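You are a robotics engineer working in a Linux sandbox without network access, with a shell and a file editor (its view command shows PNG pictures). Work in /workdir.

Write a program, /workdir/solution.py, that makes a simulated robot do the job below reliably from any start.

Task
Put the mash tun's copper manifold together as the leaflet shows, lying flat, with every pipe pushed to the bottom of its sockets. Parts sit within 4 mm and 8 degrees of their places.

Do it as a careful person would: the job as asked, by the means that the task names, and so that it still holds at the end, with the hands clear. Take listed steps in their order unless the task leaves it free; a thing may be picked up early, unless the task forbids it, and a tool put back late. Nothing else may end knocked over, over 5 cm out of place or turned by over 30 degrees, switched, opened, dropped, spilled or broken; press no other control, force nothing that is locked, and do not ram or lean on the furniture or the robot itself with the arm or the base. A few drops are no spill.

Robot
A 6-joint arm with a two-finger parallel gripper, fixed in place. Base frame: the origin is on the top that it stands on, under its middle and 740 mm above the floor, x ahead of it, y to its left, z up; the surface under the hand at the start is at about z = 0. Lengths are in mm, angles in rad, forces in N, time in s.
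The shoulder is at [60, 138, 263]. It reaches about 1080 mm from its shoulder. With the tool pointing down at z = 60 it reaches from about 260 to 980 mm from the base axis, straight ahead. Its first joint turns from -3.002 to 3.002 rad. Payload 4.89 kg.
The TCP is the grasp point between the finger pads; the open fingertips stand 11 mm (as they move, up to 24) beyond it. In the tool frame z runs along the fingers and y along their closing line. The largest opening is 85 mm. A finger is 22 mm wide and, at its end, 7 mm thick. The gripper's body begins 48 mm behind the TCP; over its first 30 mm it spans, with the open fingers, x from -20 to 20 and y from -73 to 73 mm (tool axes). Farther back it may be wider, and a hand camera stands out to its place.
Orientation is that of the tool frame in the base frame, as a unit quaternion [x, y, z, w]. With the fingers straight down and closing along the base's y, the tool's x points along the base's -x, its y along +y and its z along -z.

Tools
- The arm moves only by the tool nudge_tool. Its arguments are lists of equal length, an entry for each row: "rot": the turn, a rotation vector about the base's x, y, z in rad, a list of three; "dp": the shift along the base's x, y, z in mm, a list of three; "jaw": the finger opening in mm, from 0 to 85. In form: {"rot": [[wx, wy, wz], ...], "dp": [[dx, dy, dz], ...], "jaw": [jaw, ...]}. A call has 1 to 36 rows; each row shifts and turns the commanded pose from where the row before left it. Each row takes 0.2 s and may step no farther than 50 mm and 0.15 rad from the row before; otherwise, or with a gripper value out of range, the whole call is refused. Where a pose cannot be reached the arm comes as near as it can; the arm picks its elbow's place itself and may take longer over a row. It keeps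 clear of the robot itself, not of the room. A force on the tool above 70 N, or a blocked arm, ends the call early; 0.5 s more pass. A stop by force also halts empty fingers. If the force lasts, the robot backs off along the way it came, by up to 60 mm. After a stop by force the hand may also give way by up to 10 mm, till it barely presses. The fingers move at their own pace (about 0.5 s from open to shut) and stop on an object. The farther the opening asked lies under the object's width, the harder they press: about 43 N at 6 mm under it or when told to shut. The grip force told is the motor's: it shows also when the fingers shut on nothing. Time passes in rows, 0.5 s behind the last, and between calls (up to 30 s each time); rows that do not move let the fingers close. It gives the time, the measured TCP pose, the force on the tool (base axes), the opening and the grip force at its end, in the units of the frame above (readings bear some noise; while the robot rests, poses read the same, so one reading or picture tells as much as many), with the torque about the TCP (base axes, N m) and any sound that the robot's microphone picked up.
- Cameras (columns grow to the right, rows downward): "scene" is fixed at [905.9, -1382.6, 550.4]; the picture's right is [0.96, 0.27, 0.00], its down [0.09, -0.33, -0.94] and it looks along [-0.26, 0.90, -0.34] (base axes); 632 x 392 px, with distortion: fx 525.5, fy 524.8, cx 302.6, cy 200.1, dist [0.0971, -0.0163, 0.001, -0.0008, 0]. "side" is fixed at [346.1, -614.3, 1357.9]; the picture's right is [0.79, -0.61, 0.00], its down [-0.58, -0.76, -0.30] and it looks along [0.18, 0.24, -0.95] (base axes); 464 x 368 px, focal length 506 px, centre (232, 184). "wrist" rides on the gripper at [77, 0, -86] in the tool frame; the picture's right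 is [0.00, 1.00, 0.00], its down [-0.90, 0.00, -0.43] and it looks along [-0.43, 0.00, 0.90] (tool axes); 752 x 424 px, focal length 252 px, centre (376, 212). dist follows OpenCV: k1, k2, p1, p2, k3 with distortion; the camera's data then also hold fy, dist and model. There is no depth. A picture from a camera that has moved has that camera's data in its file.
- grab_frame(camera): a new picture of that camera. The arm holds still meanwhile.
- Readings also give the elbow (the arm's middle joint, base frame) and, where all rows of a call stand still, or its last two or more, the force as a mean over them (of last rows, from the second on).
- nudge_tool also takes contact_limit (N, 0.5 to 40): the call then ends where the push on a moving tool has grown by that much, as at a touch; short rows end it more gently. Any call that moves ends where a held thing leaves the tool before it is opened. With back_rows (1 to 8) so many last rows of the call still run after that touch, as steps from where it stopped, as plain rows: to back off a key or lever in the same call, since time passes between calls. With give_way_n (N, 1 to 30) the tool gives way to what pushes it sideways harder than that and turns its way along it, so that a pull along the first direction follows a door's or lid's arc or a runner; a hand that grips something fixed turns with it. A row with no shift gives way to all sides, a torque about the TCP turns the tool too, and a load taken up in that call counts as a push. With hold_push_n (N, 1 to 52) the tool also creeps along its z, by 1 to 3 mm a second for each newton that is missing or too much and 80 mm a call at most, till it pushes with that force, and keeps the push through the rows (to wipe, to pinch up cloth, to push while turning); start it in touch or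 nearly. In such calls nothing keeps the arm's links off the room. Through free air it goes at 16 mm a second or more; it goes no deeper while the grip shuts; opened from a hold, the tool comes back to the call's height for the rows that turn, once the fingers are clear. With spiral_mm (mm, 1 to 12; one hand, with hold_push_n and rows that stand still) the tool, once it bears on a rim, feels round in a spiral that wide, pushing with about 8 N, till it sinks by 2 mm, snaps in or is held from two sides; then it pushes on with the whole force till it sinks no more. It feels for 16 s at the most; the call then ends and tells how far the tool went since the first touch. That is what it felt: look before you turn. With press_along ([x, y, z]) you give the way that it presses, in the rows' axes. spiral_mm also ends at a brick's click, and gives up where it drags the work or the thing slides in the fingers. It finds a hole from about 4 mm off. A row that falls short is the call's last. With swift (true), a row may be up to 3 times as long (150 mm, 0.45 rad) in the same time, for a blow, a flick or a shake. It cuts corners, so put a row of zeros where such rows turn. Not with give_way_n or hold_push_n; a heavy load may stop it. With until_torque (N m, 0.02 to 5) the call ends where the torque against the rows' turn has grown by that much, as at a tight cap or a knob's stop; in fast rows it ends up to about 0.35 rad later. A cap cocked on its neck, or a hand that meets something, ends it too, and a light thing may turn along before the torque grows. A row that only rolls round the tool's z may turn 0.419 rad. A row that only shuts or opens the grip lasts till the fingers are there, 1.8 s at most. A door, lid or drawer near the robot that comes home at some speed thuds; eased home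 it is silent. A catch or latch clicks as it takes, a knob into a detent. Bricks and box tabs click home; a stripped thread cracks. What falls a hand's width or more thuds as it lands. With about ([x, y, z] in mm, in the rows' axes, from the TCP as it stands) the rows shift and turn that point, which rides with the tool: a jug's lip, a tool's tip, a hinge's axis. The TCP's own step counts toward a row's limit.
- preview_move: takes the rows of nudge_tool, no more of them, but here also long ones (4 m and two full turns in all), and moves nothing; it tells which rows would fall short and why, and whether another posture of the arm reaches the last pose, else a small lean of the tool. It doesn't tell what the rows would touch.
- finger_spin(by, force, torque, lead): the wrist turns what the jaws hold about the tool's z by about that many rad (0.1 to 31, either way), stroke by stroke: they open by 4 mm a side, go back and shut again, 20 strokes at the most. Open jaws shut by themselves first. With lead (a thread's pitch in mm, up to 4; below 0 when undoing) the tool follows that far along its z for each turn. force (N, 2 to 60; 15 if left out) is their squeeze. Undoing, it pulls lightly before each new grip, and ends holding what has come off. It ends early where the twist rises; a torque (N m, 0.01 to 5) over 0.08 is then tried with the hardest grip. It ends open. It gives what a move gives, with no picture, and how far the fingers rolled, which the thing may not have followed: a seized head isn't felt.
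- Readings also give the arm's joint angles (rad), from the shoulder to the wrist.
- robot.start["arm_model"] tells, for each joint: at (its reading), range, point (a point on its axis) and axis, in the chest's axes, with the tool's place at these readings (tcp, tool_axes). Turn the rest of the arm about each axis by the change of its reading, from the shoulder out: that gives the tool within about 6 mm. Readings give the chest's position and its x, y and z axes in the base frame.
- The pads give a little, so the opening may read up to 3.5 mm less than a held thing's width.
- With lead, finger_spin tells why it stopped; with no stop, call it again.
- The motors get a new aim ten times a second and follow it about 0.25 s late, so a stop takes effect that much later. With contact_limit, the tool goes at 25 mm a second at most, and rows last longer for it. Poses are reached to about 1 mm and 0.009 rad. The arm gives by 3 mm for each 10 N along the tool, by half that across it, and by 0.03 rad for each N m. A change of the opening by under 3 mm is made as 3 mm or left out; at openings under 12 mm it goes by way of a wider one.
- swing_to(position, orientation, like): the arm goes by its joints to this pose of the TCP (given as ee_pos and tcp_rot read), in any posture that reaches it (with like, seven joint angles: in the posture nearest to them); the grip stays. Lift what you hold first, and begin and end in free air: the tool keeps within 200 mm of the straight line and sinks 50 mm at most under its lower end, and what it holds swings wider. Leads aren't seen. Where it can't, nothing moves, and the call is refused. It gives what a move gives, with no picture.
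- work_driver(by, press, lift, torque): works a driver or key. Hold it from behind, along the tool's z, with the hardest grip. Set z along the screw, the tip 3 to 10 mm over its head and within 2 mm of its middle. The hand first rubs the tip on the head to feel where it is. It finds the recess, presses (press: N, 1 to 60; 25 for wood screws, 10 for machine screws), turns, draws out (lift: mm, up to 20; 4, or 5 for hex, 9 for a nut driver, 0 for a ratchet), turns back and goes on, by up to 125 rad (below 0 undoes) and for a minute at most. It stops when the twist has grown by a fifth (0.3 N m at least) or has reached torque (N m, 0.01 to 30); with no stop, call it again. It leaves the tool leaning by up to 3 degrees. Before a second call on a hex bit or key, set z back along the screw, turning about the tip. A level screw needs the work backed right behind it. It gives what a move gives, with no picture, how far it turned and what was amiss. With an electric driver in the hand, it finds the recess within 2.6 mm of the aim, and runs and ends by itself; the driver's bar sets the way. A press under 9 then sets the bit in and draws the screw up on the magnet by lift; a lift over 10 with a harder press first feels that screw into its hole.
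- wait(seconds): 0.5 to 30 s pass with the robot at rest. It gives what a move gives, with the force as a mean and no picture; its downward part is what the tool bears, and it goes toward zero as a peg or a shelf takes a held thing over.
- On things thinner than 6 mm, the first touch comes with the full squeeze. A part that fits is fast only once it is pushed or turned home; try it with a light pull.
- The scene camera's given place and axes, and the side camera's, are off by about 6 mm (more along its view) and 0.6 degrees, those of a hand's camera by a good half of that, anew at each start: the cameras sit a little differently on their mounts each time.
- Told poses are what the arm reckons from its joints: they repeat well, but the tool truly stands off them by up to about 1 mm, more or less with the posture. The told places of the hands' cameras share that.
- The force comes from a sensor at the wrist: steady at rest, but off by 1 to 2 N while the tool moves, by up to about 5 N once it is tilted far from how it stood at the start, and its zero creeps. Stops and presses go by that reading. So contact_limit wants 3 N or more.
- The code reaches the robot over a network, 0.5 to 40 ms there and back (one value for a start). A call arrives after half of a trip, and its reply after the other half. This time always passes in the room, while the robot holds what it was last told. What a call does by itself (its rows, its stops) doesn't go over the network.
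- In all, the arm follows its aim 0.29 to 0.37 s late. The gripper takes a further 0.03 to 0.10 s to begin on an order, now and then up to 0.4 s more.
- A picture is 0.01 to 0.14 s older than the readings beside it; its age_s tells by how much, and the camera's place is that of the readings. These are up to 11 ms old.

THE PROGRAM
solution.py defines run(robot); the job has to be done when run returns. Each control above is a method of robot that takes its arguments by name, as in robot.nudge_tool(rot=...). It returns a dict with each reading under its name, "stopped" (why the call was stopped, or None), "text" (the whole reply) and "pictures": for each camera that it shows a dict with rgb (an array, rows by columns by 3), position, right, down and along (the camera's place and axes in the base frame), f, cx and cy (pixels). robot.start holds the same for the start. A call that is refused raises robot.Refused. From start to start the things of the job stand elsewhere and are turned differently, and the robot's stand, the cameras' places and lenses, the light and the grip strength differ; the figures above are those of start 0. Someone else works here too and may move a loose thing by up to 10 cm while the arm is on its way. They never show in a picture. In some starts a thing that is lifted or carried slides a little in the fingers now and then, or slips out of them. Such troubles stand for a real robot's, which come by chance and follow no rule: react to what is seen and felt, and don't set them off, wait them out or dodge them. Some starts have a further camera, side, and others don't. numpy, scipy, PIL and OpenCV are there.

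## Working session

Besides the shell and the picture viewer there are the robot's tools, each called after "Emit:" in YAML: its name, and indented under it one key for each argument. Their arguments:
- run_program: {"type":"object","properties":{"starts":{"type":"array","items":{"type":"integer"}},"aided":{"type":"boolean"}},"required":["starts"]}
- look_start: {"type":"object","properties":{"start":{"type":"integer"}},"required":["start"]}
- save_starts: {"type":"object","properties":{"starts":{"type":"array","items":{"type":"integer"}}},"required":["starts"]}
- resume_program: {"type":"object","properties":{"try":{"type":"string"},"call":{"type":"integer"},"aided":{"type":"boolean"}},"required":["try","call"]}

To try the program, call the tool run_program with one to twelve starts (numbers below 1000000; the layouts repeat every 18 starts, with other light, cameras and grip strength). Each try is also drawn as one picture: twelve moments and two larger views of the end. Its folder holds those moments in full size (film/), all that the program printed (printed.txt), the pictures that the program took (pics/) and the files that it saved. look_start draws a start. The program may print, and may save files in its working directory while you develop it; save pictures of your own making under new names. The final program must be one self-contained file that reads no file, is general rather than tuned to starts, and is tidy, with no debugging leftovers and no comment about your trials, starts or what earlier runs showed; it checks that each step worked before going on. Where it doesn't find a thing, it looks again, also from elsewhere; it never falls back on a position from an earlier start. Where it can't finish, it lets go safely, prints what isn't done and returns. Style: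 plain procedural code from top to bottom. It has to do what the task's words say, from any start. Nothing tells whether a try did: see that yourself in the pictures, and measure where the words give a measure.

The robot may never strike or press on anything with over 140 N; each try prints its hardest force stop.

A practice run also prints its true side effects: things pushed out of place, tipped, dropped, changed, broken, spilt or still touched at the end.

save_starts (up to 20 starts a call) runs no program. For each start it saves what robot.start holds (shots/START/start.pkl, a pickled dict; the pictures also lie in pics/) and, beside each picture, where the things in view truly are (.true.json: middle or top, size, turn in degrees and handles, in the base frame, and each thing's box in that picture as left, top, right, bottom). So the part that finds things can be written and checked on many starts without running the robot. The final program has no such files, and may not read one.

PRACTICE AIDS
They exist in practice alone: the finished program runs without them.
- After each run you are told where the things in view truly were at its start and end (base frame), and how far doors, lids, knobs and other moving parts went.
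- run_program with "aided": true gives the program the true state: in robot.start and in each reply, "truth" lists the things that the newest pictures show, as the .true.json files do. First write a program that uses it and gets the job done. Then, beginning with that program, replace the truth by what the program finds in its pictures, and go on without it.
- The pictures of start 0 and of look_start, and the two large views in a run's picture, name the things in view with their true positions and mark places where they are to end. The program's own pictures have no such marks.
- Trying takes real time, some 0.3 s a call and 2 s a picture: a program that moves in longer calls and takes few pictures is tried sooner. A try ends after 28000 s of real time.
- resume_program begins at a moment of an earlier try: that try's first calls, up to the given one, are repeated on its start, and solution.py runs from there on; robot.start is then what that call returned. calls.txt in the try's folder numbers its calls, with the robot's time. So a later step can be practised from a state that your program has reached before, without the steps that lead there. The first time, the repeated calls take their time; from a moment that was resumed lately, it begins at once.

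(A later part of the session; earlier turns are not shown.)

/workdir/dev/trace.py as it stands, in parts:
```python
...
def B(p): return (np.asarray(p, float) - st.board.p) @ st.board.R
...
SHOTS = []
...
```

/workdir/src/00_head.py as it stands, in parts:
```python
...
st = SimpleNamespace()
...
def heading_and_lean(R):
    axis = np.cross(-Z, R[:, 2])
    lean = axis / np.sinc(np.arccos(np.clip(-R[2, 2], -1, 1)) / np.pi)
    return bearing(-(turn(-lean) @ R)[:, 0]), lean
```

```bash
cd /workdir && cat src/50_grasp.py src/60_join.py src/70_job.py
```

```text
# ---------------------------------------------------------------- picking and placing

STAND_OFF = 70.0     # how far short of a grasp the hand stops for a last look


def loose_things():
    return [t for t in st.things if material(t.kind) in ("copper", "brass") and not t.fitted and t is not st.held]


def find_again(t):
    """Look over the bench for a part that is not where it was."""
    for view in overviews():
        found = best_match([view], t.kind, t.p, 160.0) or best_match([view], t.kind, least=0.78)
        if found is not None:
            t.p, t.R, t.lost = found.p, found.R, False
            log("found again", tell(t), true_of(t))  #D
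            return
    raise Trouble(f"the {t.kind} is not to be seen")


def grasp(t, point, R, width, depth, cost):
    """Fingers turned by R that pinch a thing at a point, with their tips `depth` beyond it."""
    return SimpleNamespace(p=t.p + t.R @ point + R[:, 2] * (depth - fingertip(width)), R=R, width=width,
                           point=point, cost=cost)


def any_grasps(t):
    """Every way to pinch a part, leant or not."""
    if t.kind == "tee":
        pinches = [(25 * Z, Y, 26, Z)]
    elif t.kind == "elbow":
        pinches = [(3 * X - 8.5 * Y, Y, 43, None), (8.5 * X - 3 * Y, X, 43, None),
                   (26 * X, Y, 26, X), (-26 * Y, X, 26, Y)]
    else:
        along = {"hose tail": [12], "riser": [35, -35]}.get(t.kind, [0])
        pinches = [(a * X, Y, 2 * radius(t.kind), X) for a in along if t.kind != "riser" or a * t.R[2, 0] > -20]
    grasps = []
    for point, across, width, axis in pinches:
        lines = [across, -across] if axis is None else turn(np.outer(np.radians(range(0, 360, 10)), axis)) @ across
        for y in (t.R @ line for line in lines):
            if abs(y[2]) > 0.4:
                continue
            down = unit(y * y[2] - Z)
            for tilt in np.radians([0, 8, -8, 15, -15, 22, -22, 28, -28, 34, -34, 40, -40, 45, -45]):
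                R = turn(tilt * y) @ np.column_stack([np.cross(y, down), y, down])
                cost = 10 * np.arccos(min(1.0, -R[2, 2])) + 8 * abs(y[2]) + 2.0 * (t.kind == "elbow" and width < 30)
                grasps += [grasp(t, point, R, width, depth, cost + extra)
                           for depth, extra in ((9, 0), (7, 1), (5, 2.5), (3, 6))]
    return grasps


def joining_grasps(t, side=0):
    """Straight-down grips for making a level joint, with the camera on the side of that joint."""
    if upright(t):
        return []
    if t.kind == "elbow":
        mouth, other = (X, -Y) if side < 0 else (-Y, X)
        pinches = [(mouth, 3 * mouth + 8.5 * other, 43)]
    elif t.kind == "stop end":
        pinches = [(X, 0 * X, 26)]
    else:
        pinches = [(end, end * (LENGTH[t.kind] / 2 - min(42, 0.6 * LENGTH[t.kind])), 22) for end in (X, -X)]
    depths = [radius(t.kind) - 5.5] if t.p[2] > FITTING_R + 2 else [radius(t.kind) - 4, 5]
    return [grasp(t, point, hand(bearing(-t.R @ mouth)), width, depth, -0.5 * depth)
            for mouth, point, width in pinches for depth in depths]


def leeway(t, p, R, width, opening, skip):
    """The least room that the fingers have on their way to a grip, or -1 if it is out of reach."""
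    if not all(reachable(q, R, spare=3.0) for q in (p, p + 12 * Z, p - STAND_OFF * R[:, 2])):
        return -1.0
    cloud = hand_cloud(opening)
    least = (p + hand_cloud(width) @ R.T)[:, 2].min() * 1.5 - 1.5
    for back in (0, 10, 22, 40, STAND_OFF):
        q = p - back * R[:, 2]
        if least < 1 or distance(q + cloud @ R.T, t) < 2:
            return -1.0
        least = min(least, room(q, R, cloud, skip)[0])
    return least


def choose(t, grasps, goals=(), heading=None):
    """The best grasp with room for the hand, both here and at one of the goals."""
    now, best = tool_pose()[1], None
    grasps = [g for g in grasps if reachable(g.p, g.R, spare=3.0)]
    for g in grasps:
        g.cost += 0.6 * np.linalg.norm(rotvec(g.R @ now.T)) + 0.15 * max(0.0, 15 - posture(g.p, g.R).spare)
    for g in sorted(grasps, key=lambda g: g.cost):
        if best is not None and g.cost >= best.cost:
            break
        offers = [(leeway(t, g.p, g.R, g.width, g.width + play, t), play, extra) for play, extra in ((11, 0), (7, 2))]
        offers = [(extra + 2 * max(0.0, 5 - margin), play) for margin, play, extra in offers if margin >= 1]
        if not offers:
            continue
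        g.cost, g.opening = g.cost + min(offers)[0], g.width + min(offers)[1]
        if best is not None and g.cost >= best.cost:
            continue
        poses = [(goal, goal.p + goal.R @ t.R.T @ (g.p - t.p), goal.R @ t.R.T @ g.R) for goal in goals]
        poses = [pose for pose in poses if pose[2][2, 2] < -0.6]
        if heading is not None:
            poses.sort(key=lambda pose: abs(wrap(heading_and_lean(pose[2])[0] - heading)))
        g.goal = next((goal for goal, p, R in poses if leeway(goal, p, R, g.width, g.width + 7, t) >= 1), None)
        if g.goal is not None or not goals:
            best = g
    return best


def squeeze(t, width, point):
    """Close the fingers on a part; True if they hold something of its width."""
    move(jaw=width - 9)
    if not -3.5 < st.reply["grip_width"] - width < 2.0:
        return False
    p, R = tool_pose()
    t.p = t.p - R[:, 1] * (R[:, 1] @ (t.p + t.R @ point - p))
    t.hold, t.width, st.held = (R.T @ (t.p - p), R.T @ t.R), st.reply["grip_width"], t
    return True


def release(play=7):
    t, st.held = st.held, None
    move(jaw=t.width + play)


def back_off(far=45.0):
    shift(-far * tool_pose()[1][:, 2], step=20.0)


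def pick(t, grasps, goals=(), heading=None):
    """Take a part off the bench after a last look; None if the hand has no room for these grasps."""
    fresh = False
    for _ in range(10):
        for lost in [s for s in loose_things() if s.lost]:
            find_again(lost)
        g = choose(t, grasps(t), goals, heading)
        if g is None:
            return None
        p, R = tool_pose()
        above = g.p - STAND_OFF * g.R[:, 2]
        if not fresh or np.linalg.norm(above - p) > 12 or np.linalg.norm(rotvec(g.R @ R.T)) > 0.2:
            travel(above, g.R, jaw=g.opening)
            view = look()
            fresh = track([view], t)
            log("see", tell(t), t.seen, true_of(t), "lean %.0f cost %.1f" % (np.degrees(np.arccos(min(1, -g.R[2, 2]))), g.cost))  #D
            for s in loose_things():
                s.lost = not fresh if s is t else agreement([view], s) < -0.1
            continue
        move((g.p - 32 * g.R[:, 2], g.R), jaw=g.opening, step=20.0)
        if move((g.p, g.R), contact_limit=8):
            settle(g.p, g.R, within=0.8)
            if squeeze(t, g.width, g.point):
                shift(Z * (28 if t.kind == "riser" else 14), step=10.0)
                return g
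        log("missed", st.reply["grip_width"], st.reply["stopped"])  #D
        move(jaw=g.opening)
        back_off()
        fresh = False
    raise Trouble(f"the {t.kind} could not be picked up")


def holding(p, R):
    """The tool's pose that puts the load at this pose."""
    tool = R @ st.held.hold[1].T
    return p - tool @ st.held.hold[0], tool


def regard_load(view, free=None):
    """See how the load sits in the fingers, in case it has slid."""
    t, (p, R) = st.held, tool_pose()
    if free is None:
        free = freedoms([3 * R[:, 0], 0.4 * R[:, 1], 2 * R[:, 2]], [0.08 * R[:, 1], 0.004 * R[:, 0]])
    seen = track([view], t, free, least=0.45)
    log("  hold", t.seen, R.T @ (t.p - p) - t.hold[0], np.degrees(rotvec(R.T @ t.R @ t.hold[1].T)))  #D
    t.hold = R.T @ (t.p - p), R.T @ t.R
    return seen


def set_down(goal):
    """Carry the load to a pose on the bench, and lower it until it stands there."""
    t = st.held
    p, R = holding(goal.p, goal.R)
    travel(p + 16 * Z, R)
    if upright(t) or t.kind == "tee":
        regard_load(look())
        p, R = holding(goal.p, goal.R)
        settle(p + 8 * Z, R, within=0.5)
    move((p - 2.5 * Z, R), contact_limit=4)
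    t.p = flat(t.p) + goal.p[2] * Z
    t.R = turn(Z * rotvec(t.R @ goal.R.T)[2]) @ goal.R
    release()


def free_places(t):
    """Poses on the open bench, out of the way of the work, from which a part is easy to take."""
    R, z = (UPRIGHT, LENGTH[t.kind] / 2) if t.kind in ("riser", "hose tail") else (np.eye(3), radius(t.kind))
    others = [s.p for s in loose_things() if s is not t]
    spots = [on_board(st.board, u, v, z) for v in (-235, -300) for u in range(200, 461, 52)]
    spots = [p for p in spots if 430 < np.linalg.norm(p) < 850 and all(np.linalg.norm(p - q) > 95 for q in others)]
    spots.sort(key=lambda p: np.linalg.norm(p - t.p) + np.linalg.norm(p - st.board.p) * 1.5)
    yaws = np.radians(range(0, 360, 20) if z > 20 else (-135, -105, -165, -75, -195))
    return [thing(t.kind, p, turn(Z * (bearing(p) + yaw)) @ R) for p in spots[:2] for yaw in yaws]


def put_aside(t):
    g = pick(t, any_grasps, free_places(t), bearing(st.board.R[:, 0]) if upright(t) else None)
    if g is None:
        raise Trouble(f"the hand has no room to take the {t.kind}")
    set_down(g.goal)
    back_off()


def fetch(t, grasps, goals=(), heading=None):
    """Take a part with one of these grasps, moving it to the open bench first if it has to be."""
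    for _ in range(3):
        g = pick(t, grasps, goals, heading)
        if g is not None:
            return g
        put_aside(t)
    raise Trouble(f"the {t.kind} cannot be taken the way it is needed")


# ---------------------------------------------------------------- joints

EDGE = 75 + np.sqrt(FITTING_R ** 2 - (FITTING_R - BOARD) ** 2)     # a fitting's axis against the board
SITE = (EDGE + 7, -38.0)                                           # where the tee is put down


def across_board(p):
    return (p - st.board.p) @ st.board.R[:, 0]


def take_level(t, g, p, way):
    """Lay the load on the bench with its seat at p and grip it anew, level and at a known height."""
    R = hand(bearing(way))
    mouth = t.R.T @ seat(t, tool_pose()[1][:, 0])[1]
    t_R = turn(Z * (bearing(-way) - bearing(mouth)))
    goal = thing(t.kind, np.zeros(3), t_R)
    goal.p = flat(p - seat(goal, -way)[0]) + radius(t.kind) * Z
    tool = holding(goal.p, goal.R)[0]
    travel(tool + 12 * Z, R)
    move((tool + 0.5 * Z, R), contact_limit=5)
    release()
    t.p, t.R = flat(t.p) + goal.p[2] * Z, goal.R
    depth = 5.0 if abs(way @ st.board.R[:, 1]) > 0.5 else 6.5
    for _ in range(3):
        pose = grasp(t, g.point, R, g.width, depth - 0.5 * (g.width == 22), 0).p
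        settle(pose, R, within=0.5)
        if not squeeze(t, g.width, g.point):
            t.lost = True
            raise Trouble(f"the {t.kind} could not be gripped again")
        now = tool_pose()[1]
        regard_load(look(), freedoms([5 * flat(now[:, 0]), 0.7 * flat(now[:, 1])], [0.01 * Z]))
        if abs((t.p + t.R @ g.point - tool_pose()[0]) @ way) < 3:
            return
        release()
    raise Trouble(f"the {t.kind} will not sit right in the fingers")


def push_on(t, base, way, side=0):
    """Join a part, lying flat, to the socket or pipe end of `base` that faces along `way`."""
    g = fetch(t, lambda t: joining_grasps(t, side))
    U = st.board.R[:, 0]
    is_pipe = t.kind.endswith("pipe")
    anchor = base if is_pipe else base.joined_to
    for attempt in range(5):
        bottom, axis = seat(base, way)
        take_level(t, g, bottom + way * (SOCKET + 14) + U * 10 * (way @ U < 0.5), way)
        height = tool_pose()[0][2] + (1.3 if is_pipe else 0.0)

        def pose(at, axis):
            own, facing = seat(t, -way)
            p, R = tool_pose()
            spin = turn(Z * wrap(bearing(-axis) - bearing(facing)))
            return flat(at + spin @ (p - own)) + height * Z, spin @ R

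        settle(*pose(bottom + way * (SOCKET + 14), way), within=0.6)
        view = look()
        now = tool_pose()[1]
        regard_load(view, freedoms([2 * flat(now[:, 0]), 0.7 * flat(now[:, 1])], [0.01 * Z]))
        if not track([view], base, None if is_pipe else freedoms([3 * X, 3 * Y], [0.03 * Z])):
            raise Trouble(f"the {base.kind} is not where it was")
        log("base", tell(base), base.seen, true_of(base))  #D
        bottom, axis = seat(base, way)
        move(pose(bottom + axis * (SOCKET + 5), axis))
        settle(*pose(bottom + axis * (SOCKET + 2.5), axis), within=0.3)
        log("  lined", Bv(seat(t, -way)[0] - bottom))  #D
        length = 0.0 if is_pipe else LENGTH[base.kind]
        root = bottom - axis * length
        over = 2.5
        if way @ U > 0.5:
            over = across_board(root) - (ARM - SOCKET) - EDGE
            over = min(3.5, over + 1.0) if is_pipe else over + 1.0
        for at, line in ((bottom + axis * (SOCKET - 6), axis), (root + way * (length - over), way)):
            through = move(pose(at, line), contact_limit=7)
            if t.kind == "stop end":
                gap = 0.0 if through else across_board(seat(t, -way)[0]) - length - (ARM - SOCKET) - EDGE
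            else:
                before = anchor.p
                anchor.p = anchor.p + way * min(0.0, (seat(t, -way)[0] - seat(base, way)[0]) @ way)
                track([look()], anchor)
                if anchor is not base:
                    base.p = base.p + way * (way @ (anchor.p - before))
                gap = (seat(t, -way)[0] - seat(base, way)[0]) @ way
            log("  push gap", gap, "lat", Bv(seat(t, -way)[0] - at), "F", Bv(st.reply["contact_force"]), tell(anchor), getattr(anchor, "seen", ""), true_of(anchor), true_of(t))  #D
            if gap > max(0.0, (at - bottom) @ way) + 1.8:
                break
        else:
            break
        shift(way * (SOCKET + 12 - gap), step=8.0)
    else:
        raise Trouble(f"the {t.kind} will not go onto the {base.kind}")
    if t.kind == "stop end":
        moved = way * (way @ (seat(t, -way)[0] - seat(base, way)[0]))
        base.p, anchor.p = base.p + moved, anchor.p + moved
    release(5)
    t.fitted, t.joined_to, t.way = True, base, way
    t.p = flat(t.p) + Z * (PIPE_R + 0.8 if is_pipe else FITTING_R)
    if not is_pipe:
        ends = seat(anchor, way)[0], seat(t, -way)[0]
        base.p, base.R = flat(ends[0] + ends[1]) / 2 + 12.6 * Z, turn(Z * bearing(ends[1] - ends[0]))
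    back_off()


def stand_on(t, base):
    """Lower an upright part into the socket, or over the pipe end, at the top of `base`."""
    heading = bearing(st.board.R[:, 0]) + np.pi / 4
    rise = (t.p - seat(t, -Z)[0])[2] if upright(t) else 0.0
    goals = [thing(t.kind, seat(base, Z)[0] + rise * Z, turn(Z * a) @ UPRIGHT) for a in np.radians(range(0, 360, 15))]
    g = fetch(t, lambda t: any_grasps(t) if upright(t) else [], goals, heading)
    for attempt in range(5):
        bottom = seat(base, Z)[0]
        p, R = holding(bottom + (rise + SOCKET + 12) * Z, g.goal.R)
        travel(p - 40 * unit(flat(R[:, 0])), R)
        view = look()
        regard_load(view)
        free = None
        if base.kind == "riser":
            free = np.column_stack([np.append(np.cross(a, 52.5 * Z), a) for a in (0.03 * X, 0.03 * Y)])
            free = np.hstack([free, freedoms([X, Y])])
        if not track([view], base, free):
            raise Trouble(f"the {base.kind} is not where it was")
        log("base", tell(base), base.seen, true_of(base), "top", B(seat(base, Z)[0]))  #D
        top = seat(base, Z)[0]
        home = top if base.kind == "tee" else flat(seat(base, -Z)[0]) + top[2] * Z
        move(holding(top + (rise + SOCKET + 10) * Z, g.goal.R), step=15.0)
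        settle(*holding(top + (rise + SOCKET + 3) * Z, g.goal.R), within=0.3)
        if move(holding(top + (rise + SOCKET - 7) * Z, g.goal.R), contact_limit=5):
            move(holding(home + (rise - 5) * Z, g.goal.R), contact_limit=6)
        gap = (seat(t, -Z)[0] - top)[2]
        log("  lowered gap", gap, "F", Bv(st.reply["contact_force"]), tell(t))  #D
        if -4 < gap < 3:
            break
        shift(Z * (SOCKET + 12 - gap), step=10.0)
    else:
        raise Trouble(f"the {t.kind} will not go onto the {base.kind}")
    release(9)
    t.fitted, t.joined_to, t.way = True, base, Z
    t.p = t.p - gap * Z
    back_off(55)


# ---------------------------------------------------------------- the job

def spare(kind):
    """The handiest part of a kind that is not yet in the manifold."""
    site = on_board(st.board, *SITE)
    return min((t for t in loose_things() if t.kind == kind), key=lambda t: np.linalg.norm(t.p - site))


def make_room(far, keep=None):
    """Move loose parts off the strip of bench beside the pipe board, out to `far` from its middle."""
    for t in loose_things():
        u, v, _ = (t.p - st.board.p) @ st.board.R
        if t is not keep and 70 < u < far and -235 < v < 150 and (far < 200 or v > -185):
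            put_aside(t)


def place_tee():
    t = spare("tee")
    make_room(175, keep=t)
    goal = thing("tee", on_board(st.board, *SITE, FITTING_R), st.board.R @ turn(np.pi / 2 * Z))
    for _ in range(4):
        set_down(fetch(t, any_grasps, [goal]).goal)
        back_off(STAND_OFF)
        t.lost = not track([look()], t)
        log("tee", tell(t), t.seen, true_of(t))  #D
        if not t.lost and np.linalg.norm(t.p - goal.p) < 2 and abs(rotvec(t.R @ goal.R.T)[2]) < 0.03:
            t.fitted = True
            return t
    raise Trouble("the tee does not stay where it is put")


def run(robot):
    st.robot, st.reply, st.jaw = robot, robot.start, 85.0
    st.held, st.things, st.mount = None, [], np.zeros(6)
    read_arm(robot.start["arm_model"])
    p, R = tool_pose()
    st.lens = (np.array(robot.start["pictures"]["wrist"]["position"]) - p) @ R
    survey()
    U, V = st.board.R[:, 0], st.board.R[:, 1]
    tee = place_tee()
    pipes, fittings, prongs = {}, {0: tee}, {}
    for side in (-1, 1):
        pipes[side] = spare("short pipe")
        push_on(pipes[side], tee, side * V)
    for side in (-1, 1):
        fittings[side] = spare("elbow")
        push_on(fittings[side], pipes[side], side * V, side)
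    make_room(325)
    for side in (0, -1, 1):
        prongs[side] = spare("drilled pipe")
        push_on(prongs[side], fittings[side], U)
    for side in (0, -1, 1):
        push_on(spare("stop end"), prongs[side], U)
    riser = spare("riser")
    stand_on(riser, tee)
    stand_on(spare("hose tail"), riser)
    look_from(on_board(st.board, 140, -38, 300), bearing(U))
```

```bash
cd /workdir && cat dev/trace.py dev/h.py dev/build.sh dev/p.sh tmp/t7.py; ls runs | tail -30
```

```text
# ---- development only
import pickle, time as _time
np.set_printoptions(precision=1, suppress=True, linewidth=250)
def B(p): return (np.asarray(p, float) - st.board.p) @ st.board.R
def Bv(v): return np.asarray(v, float) @ st.board.R
def yaw(t): return np.degrees(bearing(Bv(t.R[:, 0])))
def tell(t): return "%s%s%.1f" % (t.kind[:5], B(t.p), yaw(t))
def log(*a): print("%5.1f" % st.reply["time"], *[("%.2f" % x if isinstance(x, float) else x) for x in a])
_NAMES = {"four-way tee": "tee", "riser pipe": "riser"}
def true_of(t):
    T = getattr(st, "truth", None) or []
    T = [x for x in T if _NAMES.get(x["name"], x["name"]) == t.kind]
    if not T: return ""
    x = min(T, key=lambda x: np.linalg.norm(np.array(x["centre"]) - t.p))
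    c = np.array(x["centre"], float); R = turn(Z * np.radians(x["yaw"]))
    if t.kind == "tee": c = c - 8.5 * Z + R @ Y * 8.5
    if t.kind == "elbow": c = c + R @ np.array([-8.5, 8.5, 0])
    return "true%s y%.0f t%d" % (B(c), np.degrees(bearing(Bv(R[:, 0]))), x["tilt"])
SHOTS = []
def look():
    r = st.robot.grab_frame(camera="wrist")
    st.truth = r.get("truth")
    v = develop(r["pictures"]["wrist"])
    SHOTS.append(dict(n=len(SHOTS), time=st.reply["time"], pic={k: x for k, x in r["pictures"]["wrist"].items() if k != "rgb"}, pose=tool_pose(), jaw=st.reply["grip_width"],
                      mount=st.mount.copy(), truth=st.truth, things=[(t.kind, t.p.copy(), t.R.copy(), t.lost) for t in st.things]))
    return v
_run = run
def run(robot):
    try:
        _run(robot)
    finally:
        pickle.dump(dict(shots=SHOTS, start={k: v for k, v in robot.start.items() if k != "pictures"}, mount=st.mount,
                         things=[(t.kind, t.p, t.R, t.lost) for t in st.things]), open("log.pkl", "wb"))
# offline harness: loads the sources into this namespace
import glob,pickle,json,sys,time
for f in sorted(glob.glob('/workdir/src/*.py')): exec(compile(open(f).read(),f,'exec'))
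np.set_printoptions(precision=2,suppress=True,linewidth=200)
U=level(-np.pi/4); V=level(np.pi/4)
def toB(p): p=np.asarray(p,float); return np.array([p@U,p@V,p[2]])
def setpose(p,R,jaw):
    st.reply=dict(st.reply,ee_pos=p,tcp_rot=Rotation.from_matrix(R).as_quat(),grip_width=jaw)
def loadset(s):
    D=pickle.load(open(f'/workdir/runs/011_start{s}/set.pkl','rb'))
    st.reply=D['start']; read_arm(st.reply['arm_model']); st.mount=np.zeros(6); st.things=[]
    views=[]
    for x in D['shots']:
        setpose(*x['pose'],x['jaw']); v=develop(x['pic']); v.tag=x['tag']; v.rgb=x['pic']['rgb']; views.append(v)
    T={}
    for x in D['shots']:
        for t in x['truth']: T[(t['name'],tuple(t['centre']))]=t
    for t in D['truth']: T[(t['name'],tuple(t['centre']))]=t
    return views,list(T.values())
def loadpic(f):
    c=json.load(open(f[:-4]+'.json')); c['rgb']=cv2.imread(f)[:,:,::-1].copy()
    Rc=np.column_stack([c['right'],c['down'],c['along']])
    a=np.radians(25.5); M=np.array([[0,1,0],[-np.cos(a),0,-np.sin(a)],[-np.sin(a),0,np.cos(a)]]).T
    R=Rc@M.T; p=np.array(c['position'])-R@np.array([77,0,-86.])
    return c,p,R
NAMES={'four-way tee':'tee','riser pipe':'riser'}
def true_things(T):
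    out=[]
    for t in T:
        k=NAMES.get(t['name'],t['name']); c=np.array(t['centre'],float); R=turn(Z*np.radians(t['yaw']))
        if k=='tee': out.append(thing(k,flat(c)+Z*13+R@Y*8.5,R))
        elif k=='elbow': out.append(thing(k,c+R@np.array([-8.5,8.5,0]),R))
        elif k in('riser','hose tail'): out.append(thing(k,c,UPRIGHT))
        elif k in SHAPES: out.append(thing(k,c,R@turn(Z*np.pi/2)))
    return out
def draw(v,things,s=1,hand=True,crop=None):
    im=cv2.resize(v.rgb[:,:,::-1].copy(),None,fx=s,fy=s,interpolation=cv2.INTER_CUBIC)
    for t in things:
        pts,px,n=outline(v,t,hidden(v,t.kind,t))
        for q in px: cv2.circle(im,tuple(np.round((q+0.5)*s-0.5).astype(int).tolist()),0,(0,255,0),-1)
    if hand:
        cs,_=cv2.findContours(cv2.resize(v.hand,None,fx=s,fy=s),cv2.RETR_LIST,cv2.CHAIN_APPROX_NONE); cv2.drawContours(im,cs,-1,(255,0,255),1)
    if crop: im=im[crop[1]*s:crop[3]*s,crop[0]*s:crop[2]*s]
    return im
def sheet(ims,cols,out='/workdir/tmp/a.png',s=1.0):
    h=max(i.shape[0] for i in ims); w=max(i.shape[1] for i in ims)
    ims=[cv2.copyMakeBorder(i,0,h-i.shape[0],0,w-i.shape[1],0) for i in ims]
    while len(ims)%cols: ims.append(np.zeros_like(ims[0]))
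    im=np.vstack([np.hstack(ims[r:r+cols]) for r in range(0,len(ims),cols)])
    cv2.imwrite(out,cv2.resize(im,None,fx=s,fy=s,interpolation=cv2.INTER_AREA))
def log(*a): print(*a)
def Bb(p): return (np.asarray(p,float)-st.board.p)@st.board.R
def tell(t): return "%s%s%.1f"%(t.kind[:5],Bb(t.p).round(1),np.degrees(bearing(t.R[:,0]@st.board.R)))
def mkthings(L):
    out=[]
    for k,p,R,lost in L: t=thing(k,p,R); t.lost=lost; out.append(t)
    return out
def loadrun(d,which=None,final_mount=True):
    d='/workdir/runs/'+d
    D=pickle.load(open(d+'/log.pkl','rb')); files=sorted(glob.glob(d+'/pics/*_wrist.png'),key=lambda f:int(f.split('/')[-1].split('_')[0]))[1:]
    st.reply=D['start']; read_arm(st.reply['arm_model']); st.mount=D['mount']; st.things=mkthings(D['things']); st.board=st.things[0]; st.held=None; st.jaw=85
    st.lens=np.array([77,0,-86.])
    views=[]
    for k,(x,f) in enumerate(zip(D['shots'],files)):
        if which is not None and k not in which: continue
        setpose(*x['pose'],x['jaw']); pic=dict(x['pic'],rgb=cv2.imread(f)[:,:,::-1].copy())
        v=develop(pic); v.rgb=pic['rgb']; v.shot=x; v.file=f; views.append(v)
    return views,D
#!/bin/bash
cd /workdir
if [ "$1" = final ]; then cat src/*.py | grep -v '#D$' > solution.py; else cat src/*.py dev/trace.py > solution.py; fi
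python3 -m py_compile solution.py && wc -l solution.py
#!/bin/bash
d=$(ls -d /workdir/runs/*/ | sort | tail -1); echo $d; cut -c1-${1:-200} $d/printed.txt | grep -v '^ *mean force'
exec(open('/workdir/dev/h.py').read())
def true_of(t): return ''
def report(name,g,t0):
    if g is None: print('   ',name,'NONE','%.1fs'%(time.time()-t0)); return
    h,l=heading_and_lean(g.R)
    r=route(g.p-STAND_OFF*g.R[:,2],g.R,g.opening)
    print('   ',name,'cost %.1f lean %.0f head %.0f w%d o%d spare %.0f lee %.1f z %.1f'%(g.cost,np.degrees(np.linalg.norm(l)),np.degrees(h),g.width,g.opening,posture(g.p,g.R).spare,leeway(t,g.p,g.R,g.width,g.opening,t),g.p[2]),'route',r and len(r),'%.1fs'%(time.time()-t0))
for s in (1,4,9,11,13,16,0,3,5,6,7,10,12,15,17):
    if s in (1,4,9,11,13,16):
        views,T=loadset(s); b=find_board(views[:1],'long board'); st.board=b; st.things=[b]+stocked(b); st.held=None
        use=[v for v in views if v.tag!='close']; fit(use,b,reaches=(14,10,6,4,3,2,2),mount=True); st.things=[b]+stocked(b); st.things+=find_leaflets(use)
        b2=find_board(use,'small board'); st.things+=[b2,thing('block',on_board(b2,51,24),b2.R)]+stocked(b2)+[t for t in true_things(T) if t.kind in('tee','elbow','hose tail')]
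    else: loadrun(f'012_start{s}',which=[])
    setpose(on_board(st.board,250,-100,200),hand(0),50); st.jaw=50
    print(s)
    goal=thing("tee", on_board(st.board, *SITE, FITTING_R), st.board.R @ turn(np.pi / 2 * Z))
    for t in [t for t in st.things if t.kind in('elbow','riser','hose tail')]:
        if np.hypot(*t.p[:2])<(1000 if t.kind=='riser' else 960) : continue
        t0=time.time()
        if t.kind=='hose tail': [r for r in st.things if r.kind=='riser'][0].lost=True
        g=choose(t,any_grasps(t),free_places(t)); report(tell(t),g,t0)
        if g and t.kind=='elbow': t.lost=True
002_start0
003_start0
004_start0
005_start0
006_start0
007_start0
008_start0
009_start0
010_start0
011_start1
011_start11
011_start13
011_start16
011_start4
011_start9
012_start0
012_start10
012_start12
012_start14
012_start15
012_start17
012_start2
012_start3
012_start5
012_start6
012_start7
012_start8
```

View /workdir/start0/pics/000_side.png

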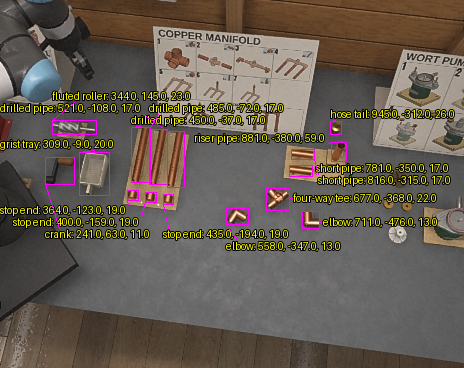

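```bash
cd /workdir && dev/build.sh
```

```text
1205 solution.py
```

Emit:
run_program:
  starts: [8]
  aided: true

```text
start 8: the program crashed; ended at 37 s after 25 calls; force stops 0; side effects: none; picture: runs/013_start8/film.png
truly, at the start (base frame, mm): four-way tee middle [500.0, -123.0, 22.0], turned -166.0 degrees; drilled pipe middle [415.0, 69.0, 17.0], turned -45.0 degrees; stop end middle [329.0, -17.0, 19.0], turned -45.0 degrees; drilled pipe middle [450.0, 34.0, 17.0], turned -45.0 degrees; stop end middle [364.0, -53.0, 19.0], turned -45.0 degrees; drilled pipe middle [485.0, -1.0, 17.0], turned -45.0 degrees; stop end middle [400.0, -88.0, 19.0], turned -45.0 degrees; short pipe middle [746.0, -244.0, 17.0], turned 45.0 degrees; elbow middle [658.0, -155.0, 13.0], turned -18.0 degrees; short pipe middle [781.0, -209.0, 17.0], turned 45.0 degrees; elbow middle [580.0, -185.0, 13.0], turned -122.0 degrees; riser pipe middle [846.0, -274.0, 59.0], turned -45.0 degrees; hose tail middle [736.0, -310.0, 26.0], turned 117.0 degrees; leaflet middle [769.0, 21.0, 133.0], turned -46.0 degrees
truly, at the end (base frame, mm): four-way tee middle [498.0, -116.0, 22.0], turned -164.0 degrees; drilled pipe middle [415.0, 69.0, 17.0], turned -45.0 degrees; stop end middle [329.0, -17.0, 19.0], turned -45.0 degrees; drilled pipe middle [450.0, 34.0, 17.0], turned -45.0 degrees; stop end middle [364.0, -53.0, 19.0], turned -45.0 degrees; drilled pipe middle [485.0, -1.0, 17.0], turned -45.0 degrees; stop end middle [400.0, -88.0, 19.0], turned -45.0 degrees; short pipe middle [746.0, -244.0, 17.0], turned 45.0 degrees; elbow middle [658.0, -155.0, 13.0], turned -18.0 degrees; short pipe middle [781.0, -209.0, 17.0], turned 45.0 degrees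; elbow middle [580.0, -185.0, 13.0], turned -122.0 degrees; riser pipe middle [846.0, -274.0, 59.0], turned -45.0 degrees; hose tail middle [736.0, -310.0, 26.0], turned 117.0 degrees; leaflet middle [769.0, 21.0, 133.0], turned -46.0 degrees; grist tray middle [274.0, 97.0, 20.0], turned -45.0 degrees; crank middle [206.0, 169.0, 11.0], turned 45.0 degrees
 21.4 survey [ 3.7 -1.1  1.1] [-0.  -0.4 -0.3] leafl[232.7 122.1   0. ]-1.3 leafl[820.3 122.9   0. ]-0.6 leafl[-516.2  119.5    0. ]1.3 tee[153.5 -79.3  13. ]-121.4 elbow[252.5 -51.8  13. ]-75.3 elbow[270.2  18.7  13. ]26.2 hose [444.6 -40.2  26. ]44.9
 27.5 see tee[152.5 -78.9  13. ]-121.3 0.83/0.94 true[153.  -80.   13.5] y-121 t0 lean 0 cost 0.1
Traceback (most recent call last):
  File "solution.py", line 1202, in run
    _run(robot)
    ~~~~^^^^^^^
  File "solution.py", line 1153, in run
    tee = place_tee()
  File "solution.py", line 1135, in place_tee
    set_down(fetch(t, any_grasps, [goal]).goal)
    ~~~~~~~~^^^^^^^^^^^^^^^^^^^^^^^^^^^^^^^^^^^
  File "solution.py", line 934, in set_down
    travel(p + 16 * Z, R)
    ~~~~~~^^^^^^^^^^^^^^^
  File "solution.py", line 627, in travel
    if not move(*legs, jaw=narrow, rest=1):
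           ~~~~^^^^^^^^^^^^^^^^^^^^^^^^^^^
  File "solution.py", line 143, in move
    follow_load()
    ~~~~~~~~~~~^^
  File "solution.py", line 173, in follow_load
    raise Trouble(f"the {t.kind} slipped out of the fingers")
<run_path>.Trouble: the tee slipped out of the fingers
```

```bash
cd /workdir && tail -12 runs/013_start8/calls.txt | cut -c1-400; ls runs/013_start8 runs/013_start8/pics runs/013_start8/film
```

```text
14 21.4 s nudge_tool
15 21.4 s grab_frame
16 27.5 s nudge_tool
17 27.6 s grab_frame
18 29.1 s nudge_tool
19 31.0 s nudge_tool
20 31.9 s nudge_tool
21 32.8 s nudge_tool
22 33.7 s nudge_tool
23 34.8 s nudge_tool
24 35.9 s nudge_tool
25 37.3 s nudge_tool
runs/013_start8:
calls.txt
film
film.png
log.pkl
pics
printed.txt
solution.py

runs/013_start8/film:
00_0s.png
01_8s.png
02_8s.png
03_14s.png
04_14s.png
05_21s.png
06_21s.png
07_28s.png
08_28s.png
09_33s.png
10_33s.png
11_37s.png

runs/013_start8/pics:
000_scene.json
000_scene.png
000_side.json
000_side.png
000_wrist.json
000_wrist.png
003_wrist.json
003_wrist.png
006_wrist.json
006_wrist.png
008_wrist.json
008_wrist.png
011_wrist.json
011_wrist.png
013_wrist.json
013_wrist.png
015_wrist.json
015_wrist.png
018_wrist.json
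018_wrist.png
021_wrist.json
021_wrist.png
```

View /workdir/runs/013_start8/film.png

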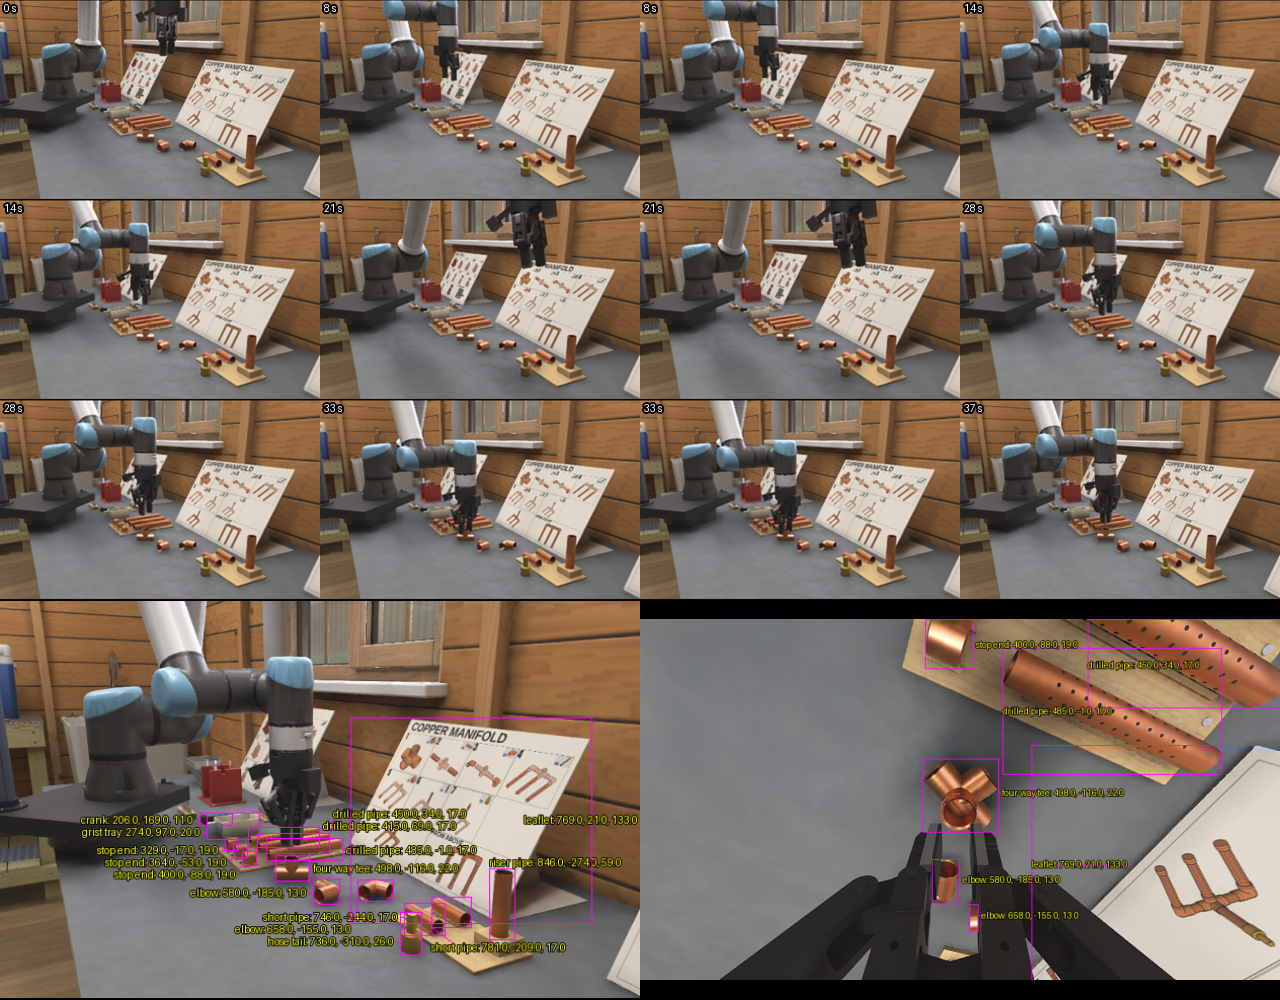

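```bash
cd /workdir && python3 - <<'E'
s=open('dev/trace.py').read()
s=s.replace('''_run = run
def run(robot):
    try:
        _run(robot)''','''class _Traced:
    def __init__(self, robot):
        self._r, self.start, self.Refused, self.n = robot, robot.start, robot.Refused, 0
        self.f = open("trace.txt", "w")
    def __getattr__(self, name):
        def call(**k):
            r = getattr(self._r, name)(**k)
            self.n += 1
            if r.get("truth"): st.truth = r["truth"]
            if name == "grab_frame":
                print(self.n, "look", len(SHOTS), file=self.f)
            elif "ee_pos" in r:
                b = getattr(st, "board", None)
                f = (lambda p: B(p), Bv) if b is not None else (np.array, np.array)
                R = Rotation.from_quat(r["tcp_rot"]).as_matrix()
                h, l = heading_and_lean(R)
                extra = {a: v for a, v in k.items() if a not in ("rot", "dp", "jaw")}
                print(self.n, "%.1f" % r["time"], len(k.get("dp", [])), "dp", f[1](np.sum(k.get("dp", [[0, 0, 0]]), 0)), "->", f[0](r["ee_pos"]),
                      "h%.0f l%.0f" % (np.degrees(h) + 45, np.degrees(np.linalg.norm(l))), "F", f[1](r["contact_force"]), "jaw %.0f/%.1f g%.0f" % (k.get("jaw", [0])[-1], r["grip_width"], r["finger_force"]),
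                      extra or "", r["stopped"] or "", [x for x in r["text"].split("\\n") if "sound" in x or "hear" in x] or "", file=self.f)
            self.f.flush()
            return r
        return call
_run = run
def run(robot):
    try:
        _run(_Traced(robot))''')
open('dev/trace.py','w').write(s)
E
cat > dev/t.sh <<'E'
#!/bin/bash
d=$(ls -d /workdir/runs/*/ | sort | tail -1); [ -n "$3" ] && d=/workdir/runs/$3; awk -v a=$1 -v b=$2 '$1>=a && $1<=b' $d/trace.txt | tr -s ' ' | cut -c1-220
E
chmod +x dev/t.sh; dev/build.sh
```

```text
1228 solution.py
```

Emit:
run_program:
  starts: [8]
  aided: true

```text
start 8: the program crashed; ended at 446 s after 398 calls; force stops 0; side effects: none; picture: runs/014_start8/film.png
truly, at the start (base frame, mm): four-way tee middle [500.0, -123.0, 22.0], turned -166.0 degrees; drilled pipe middle [415.0, 69.0, 17.0], turned -45.0 degrees; stop end middle [329.0, -17.0, 19.0], turned -45.0 degrees; drilled pipe middle [450.0, 34.0, 17.0], turned -45.0 degrees; stop end middle [364.0, -53.0, 19.0], turned -45.0 degrees; drilled pipe middle [485.0, -1.0, 17.0], turned -45.0 degrees; stop end middle [400.0, -88.0, 19.0], turned -45.0 degrees; short pipe middle [746.0, -244.0, 17.0], turned 45.0 degrees; elbow middle [658.0, -155.0, 13.0], turned -18.0 degrees; short pipe middle [781.0, -209.0, 17.0], turned 45.0 degrees; elbow middle [580.0, -185.0, 13.0], turned -122.0 degrees; riser pipe middle [846.0, -274.0, 59.0], turned -45.0 degrees; hose tail middle [736.0, -310.0, 26.0], turned 117.0 degrees; leaflet middle [769.0, 21.0, 133.0], turned -46.0 degrees
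truly, at the end (base frame, mm): four-way tee middle [498.0, -59.0, 22.0], turned 43.0 degrees; drilled pipe middle [617.0, -60.0, 12.0], turned -135.0 degrees; stop end middle [329.0, -17.0, 19.0], turned -45.0 degrees; drilled pipe middle [494.0, -175.0, 12.0], turned 45.0 degrees; stop end middle [364.0, -53.0, 19.0], turned -45.0 degrees; drilled pipe middle [557.0, -120.0, 12.0], turned 44.0 degrees; stop end middle [399.0, -88.0, 19.0], turned -45.0 degrees; short pipe middle [460.0, -81.0, 13.0], turned -50.0 degrees; elbow middle [552.0, -6.0, 13.0], turned -45.0 degrees; short pipe middle [523.0, -24.0, 13.0], turned 136.0 degrees; elbow middle [441.0, -110.0, 13.0], turned 43.0 degrees; riser pipe middle [846.0, -274.0, 59.0], turned -45.0 degrees; hose tail middle [736.0, -310.0, 26.0], turned 117.0 degrees; grist tray middle [274.0, 97.0, 20.0], turned -45.0 degrees; crank middle [206.0, 169.0, 11.0], turned 45.0 degrees; fluted roller middle [309.0, 251.0, 23.0], turned -135.0 degrees
 y89 t0
379.0   lined [19.5  0.2 -0.9]
380.1   push gap 13.93 lat [ 0.6 -0.5 -0.7] F [ 3.6 -0.5  0.4] elbow[  85.6 -115.    13. ]88.2 0.77/0.92 true[  86.  -116.2   13. ] y88 t0 true[ 192.4 -118.    13. ] y89 t90
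388.3   hold 1.00/0.95 [-0.1  0.8  0. ] [-0.  -0.   0.3]
392.8   hold 1.00/0.95 [-0.2  0.3  0. ] [ 0.   0.  -0.2]
392.8 base elbow[  86.1 -115.    13. ]88.0 0.80/0.93 true[  86.  -116.2   13. ] y88 t0
398.2   lined [18.9 -0.1 -0.4]
399.2   push gap 11.75 lat [ 0.4 -0.3 -0.3] F [1.3 1.1 0.7] elbow[  85.7 -115.    13. ]87.7 0.83/0.93 true[  86.  -116.2   13. ] y88 t1 true[ 190.2 -120.2   12. ] y88 t90
400.5   push gap -0.28 lat [ 0.4 -0.4 -0. ] F [ 2.5 -0.5  2. ] elbow[  85.6 -115.4   13. ]88.6 0.82/0.81 true[  86.  -116.2   13. ] y88 t0 true[ 178.2 -116.6   13. ] y90 t90
408.3 see drill[-50.8   0.8  17. ]89.9 0.97/0.97 true[-50.    0.4  17. ] y-0 t90 lean 0 cost -1.8
428.9   hold 1.00/0.93 [ 1.4  1.5 -0. ] [-0.   0.   0.2]
430.7   hold 1.00/0.95 [-0.1  0.  -0. ] [ 0.  -0.  -0.1]
430.7 base elbow[93.9 53.5 13. ]-1.9 0.65/0.94 true[94.6 52.8 13. ] y-2 t0
436.2   lined [19.1 -0.3 -1.2]
437.2   push gap 11.80 lat [ 0.1 -0.7  0.2] F [ 0.6  0.4 -1.6] elbow[93.2 53.3 13. ]-2.1 0.85/0.90 true[94.1 52.3 13. ] y-3 t0 true[198.3  48.8  13. ] y-92 t90
438.6   push gap -0.65 lat [ 0.1  0.3 -0.2] F [ 1.1  0.9 -0.5] elbow[91.1 53.2 13. ]-0.8 0.82/0.76 true[91.5 52.5 13. ] y-0 t0 true[184.1  51.7  13. ] y-90 t90
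446.3 STOP None reach
Traceback (most recent call last):
  File "solution.py", line 1225, in run
    _run(_Traced(robot))
    ~~~~^^^^^^^^^^^^^^^^
  File "solution.py", line 1166, in run
    push_on(spare("stop end"), prongs[side], U)
    ~~~~~~~^^^^^^^^^^^^^^^^^^^^^^^^^^^^^^^^^^^^
  File "solution.py", line 1013, in push_on
    g = fetch(t, lambda t: joining_grasps(t, side))
  File "solution.py", line 970, in fetch
    put_aside(t)
    ~~~~~~~~~^^^
  File "solution.py", line 957, in put_aside
    g = pick(t, any_grasps, free_places(t), bearing(st.board.R[:, 0]) if upright(t) else None)
  File "solution.py", line 893, in pick
    travel(above, g.R, jaw=g.opening)
    ~~~~~~^^^^^^^^^^^^^^^^^^^^^^^^^^^
  File "solution.py", line 628, in travel
    raise Trouble("the arm was stopped on its way")
<run_path>.Trouble: the arm was stopped on its way
```

```bash
cd /workdir && dev/t.sh 15 40
```

```text
15 look 6
16 27.2 10 dp [-357.7 5.9 -186.8] -> [153.3 -80.4 123. ] h29 l0 F [-0.1 0.4 -0.1] jaw 37/37.2 g0 
17 look 7
18 28.7 2 dp [ -0.6 1.7 -38.2] -> [152.5 -78.7 84.6] h28 l0 F [-0.1 0.8 0. ] jaw 37/37.2 g0 
19 30.7 1 dp [ 0.2 -0.1 -31.8] -> [152.6 -78. 53.1] h28 l0 F [0. 0.3 0. ] jaw 37/37.2 g0 {'contact_limit': 8} 
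20 31.8 1 dp [0. 0. 0.] -> [152.6 -77.9 53.2] h28 l0 F [0.2 0.4 0.3] jaw 17/26.0 g36 
21 32.9 2 dp [ 0. 0. 14.] -> [152.5 -78.4 67. ] h28 l0 F [-0.2 0.4 -1.5] jaw 17/26.0 g35 
22 38.8 26 dp [-59.8 40.2 2.2] -> [ 93.8 -37.9 69.3] h-120 l0 F [ 0.1 0.1 -0.8] jaw 17/26.0 g36 
23 look 8
24 39.8 1 dp [-1. -1.1 -7.6] -> [ 93.3 -38.5 61.9] h-120 l1 F [-0.6 0.1 -0.5] jaw 17/26.0 g36 
25 40.7 1 dp [-0.5 -0.5 -0.2] -> [ 92. -38.9 61.6] h-120 l1 F [ 0.4 0.5 -0.9] jaw 17/26.0 g36 
26 41.6 1 dp [ 0.8 -0.1 0.1] -> [ 93.3 -39.6 61.4] h-120 l1 F [-0.1 -0.1 -1.2] jaw 17/26.0 g36 
27 42.5 1 dp [-0.5 0.6 0.3] -> [ 93. -39.6 61.4] h-120 l1 F [ 0.1 0.1 -0.8] jaw 17/26.0 g36 
28 43.4 1 dp [-0.2 0.6 0.3] -> [ 92.4 -38.2 61.6] h-120 l1 F [ 0.3 -0.1 -1. ] jaw 17/26.0 g36 
29 44.7 1 dp [ 0.4 -0.8 -10.4] -> [ 93.3 -38.8 53.4] h-120 l1 F [ 0.2 -0.2 -0.5] jaw 17/26.0 g36 {'contact_limit': 4} stopped in row 1: the force on the tool changed by as much as was asked; the commanded pose now lies o
30 45.8 1 dp [0. 0. 0.] -> [ 92.5 -38.3 53.4] h-120 l1 F [ 0.4 -0. -0.3] jaw 33/33.2 g0 
31 47.3 4 dp [-0.3 0.6 70. ] -> [ 91.9 -38.7 123.2] h-120 l1 F [ 0.3 -0.3 -0.6] jaw 33/33.2 g0 
32 look 9
33 55.4 36 dp [292.2 49.1 -16.8] -> [385.1 9.9 105.9] h165 l0 F [-0.4 -0.1 -0.3] jaw 33/33.2 g0 
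34 56.6 3 dp [16.2 2.7 -0.9] -> [402.6 12.5 104.6] h180 l0 F [ 0.4 -0.2 -0.1] jaw 33/33.2 g0 
35 look 10
36 57.8 2 dp [ -3.2 -0.1 -37.1] -> [399.1 12.1 67.9] h180 l0 F [ 0.1 0.1 -0.1] jaw 33/33.2 g0 
37 59.8 1 dp [ 0.2 0.3 -32.4] -> [398.7 12.3 34.8] h180 l0 F [-0.1 -0.1 0.3] jaw 33/33.2 g0 {'contact_limit': 8} 
38 60.7 1 dp [0.7 0.1 0.7] -> [399.6 13. 36.1] h180 l0 F [ 0.2 -0.2 -0.2] jaw 33/33.2 g0 
39 61.6 1 dp [-0.2 -0.7 -0.6] -> [399.9 11.9 35.2] h180 l0 F [ 0.2 0.6 -0.2] jaw 33/33.2 g0 
40 62.5 1 dp [-0.5 0.5 0.3] -> [398.7 12.3 34.7] h180 l0 F [ 0.6 0.2 -0.5] jaw 33/33.2 g0 
```

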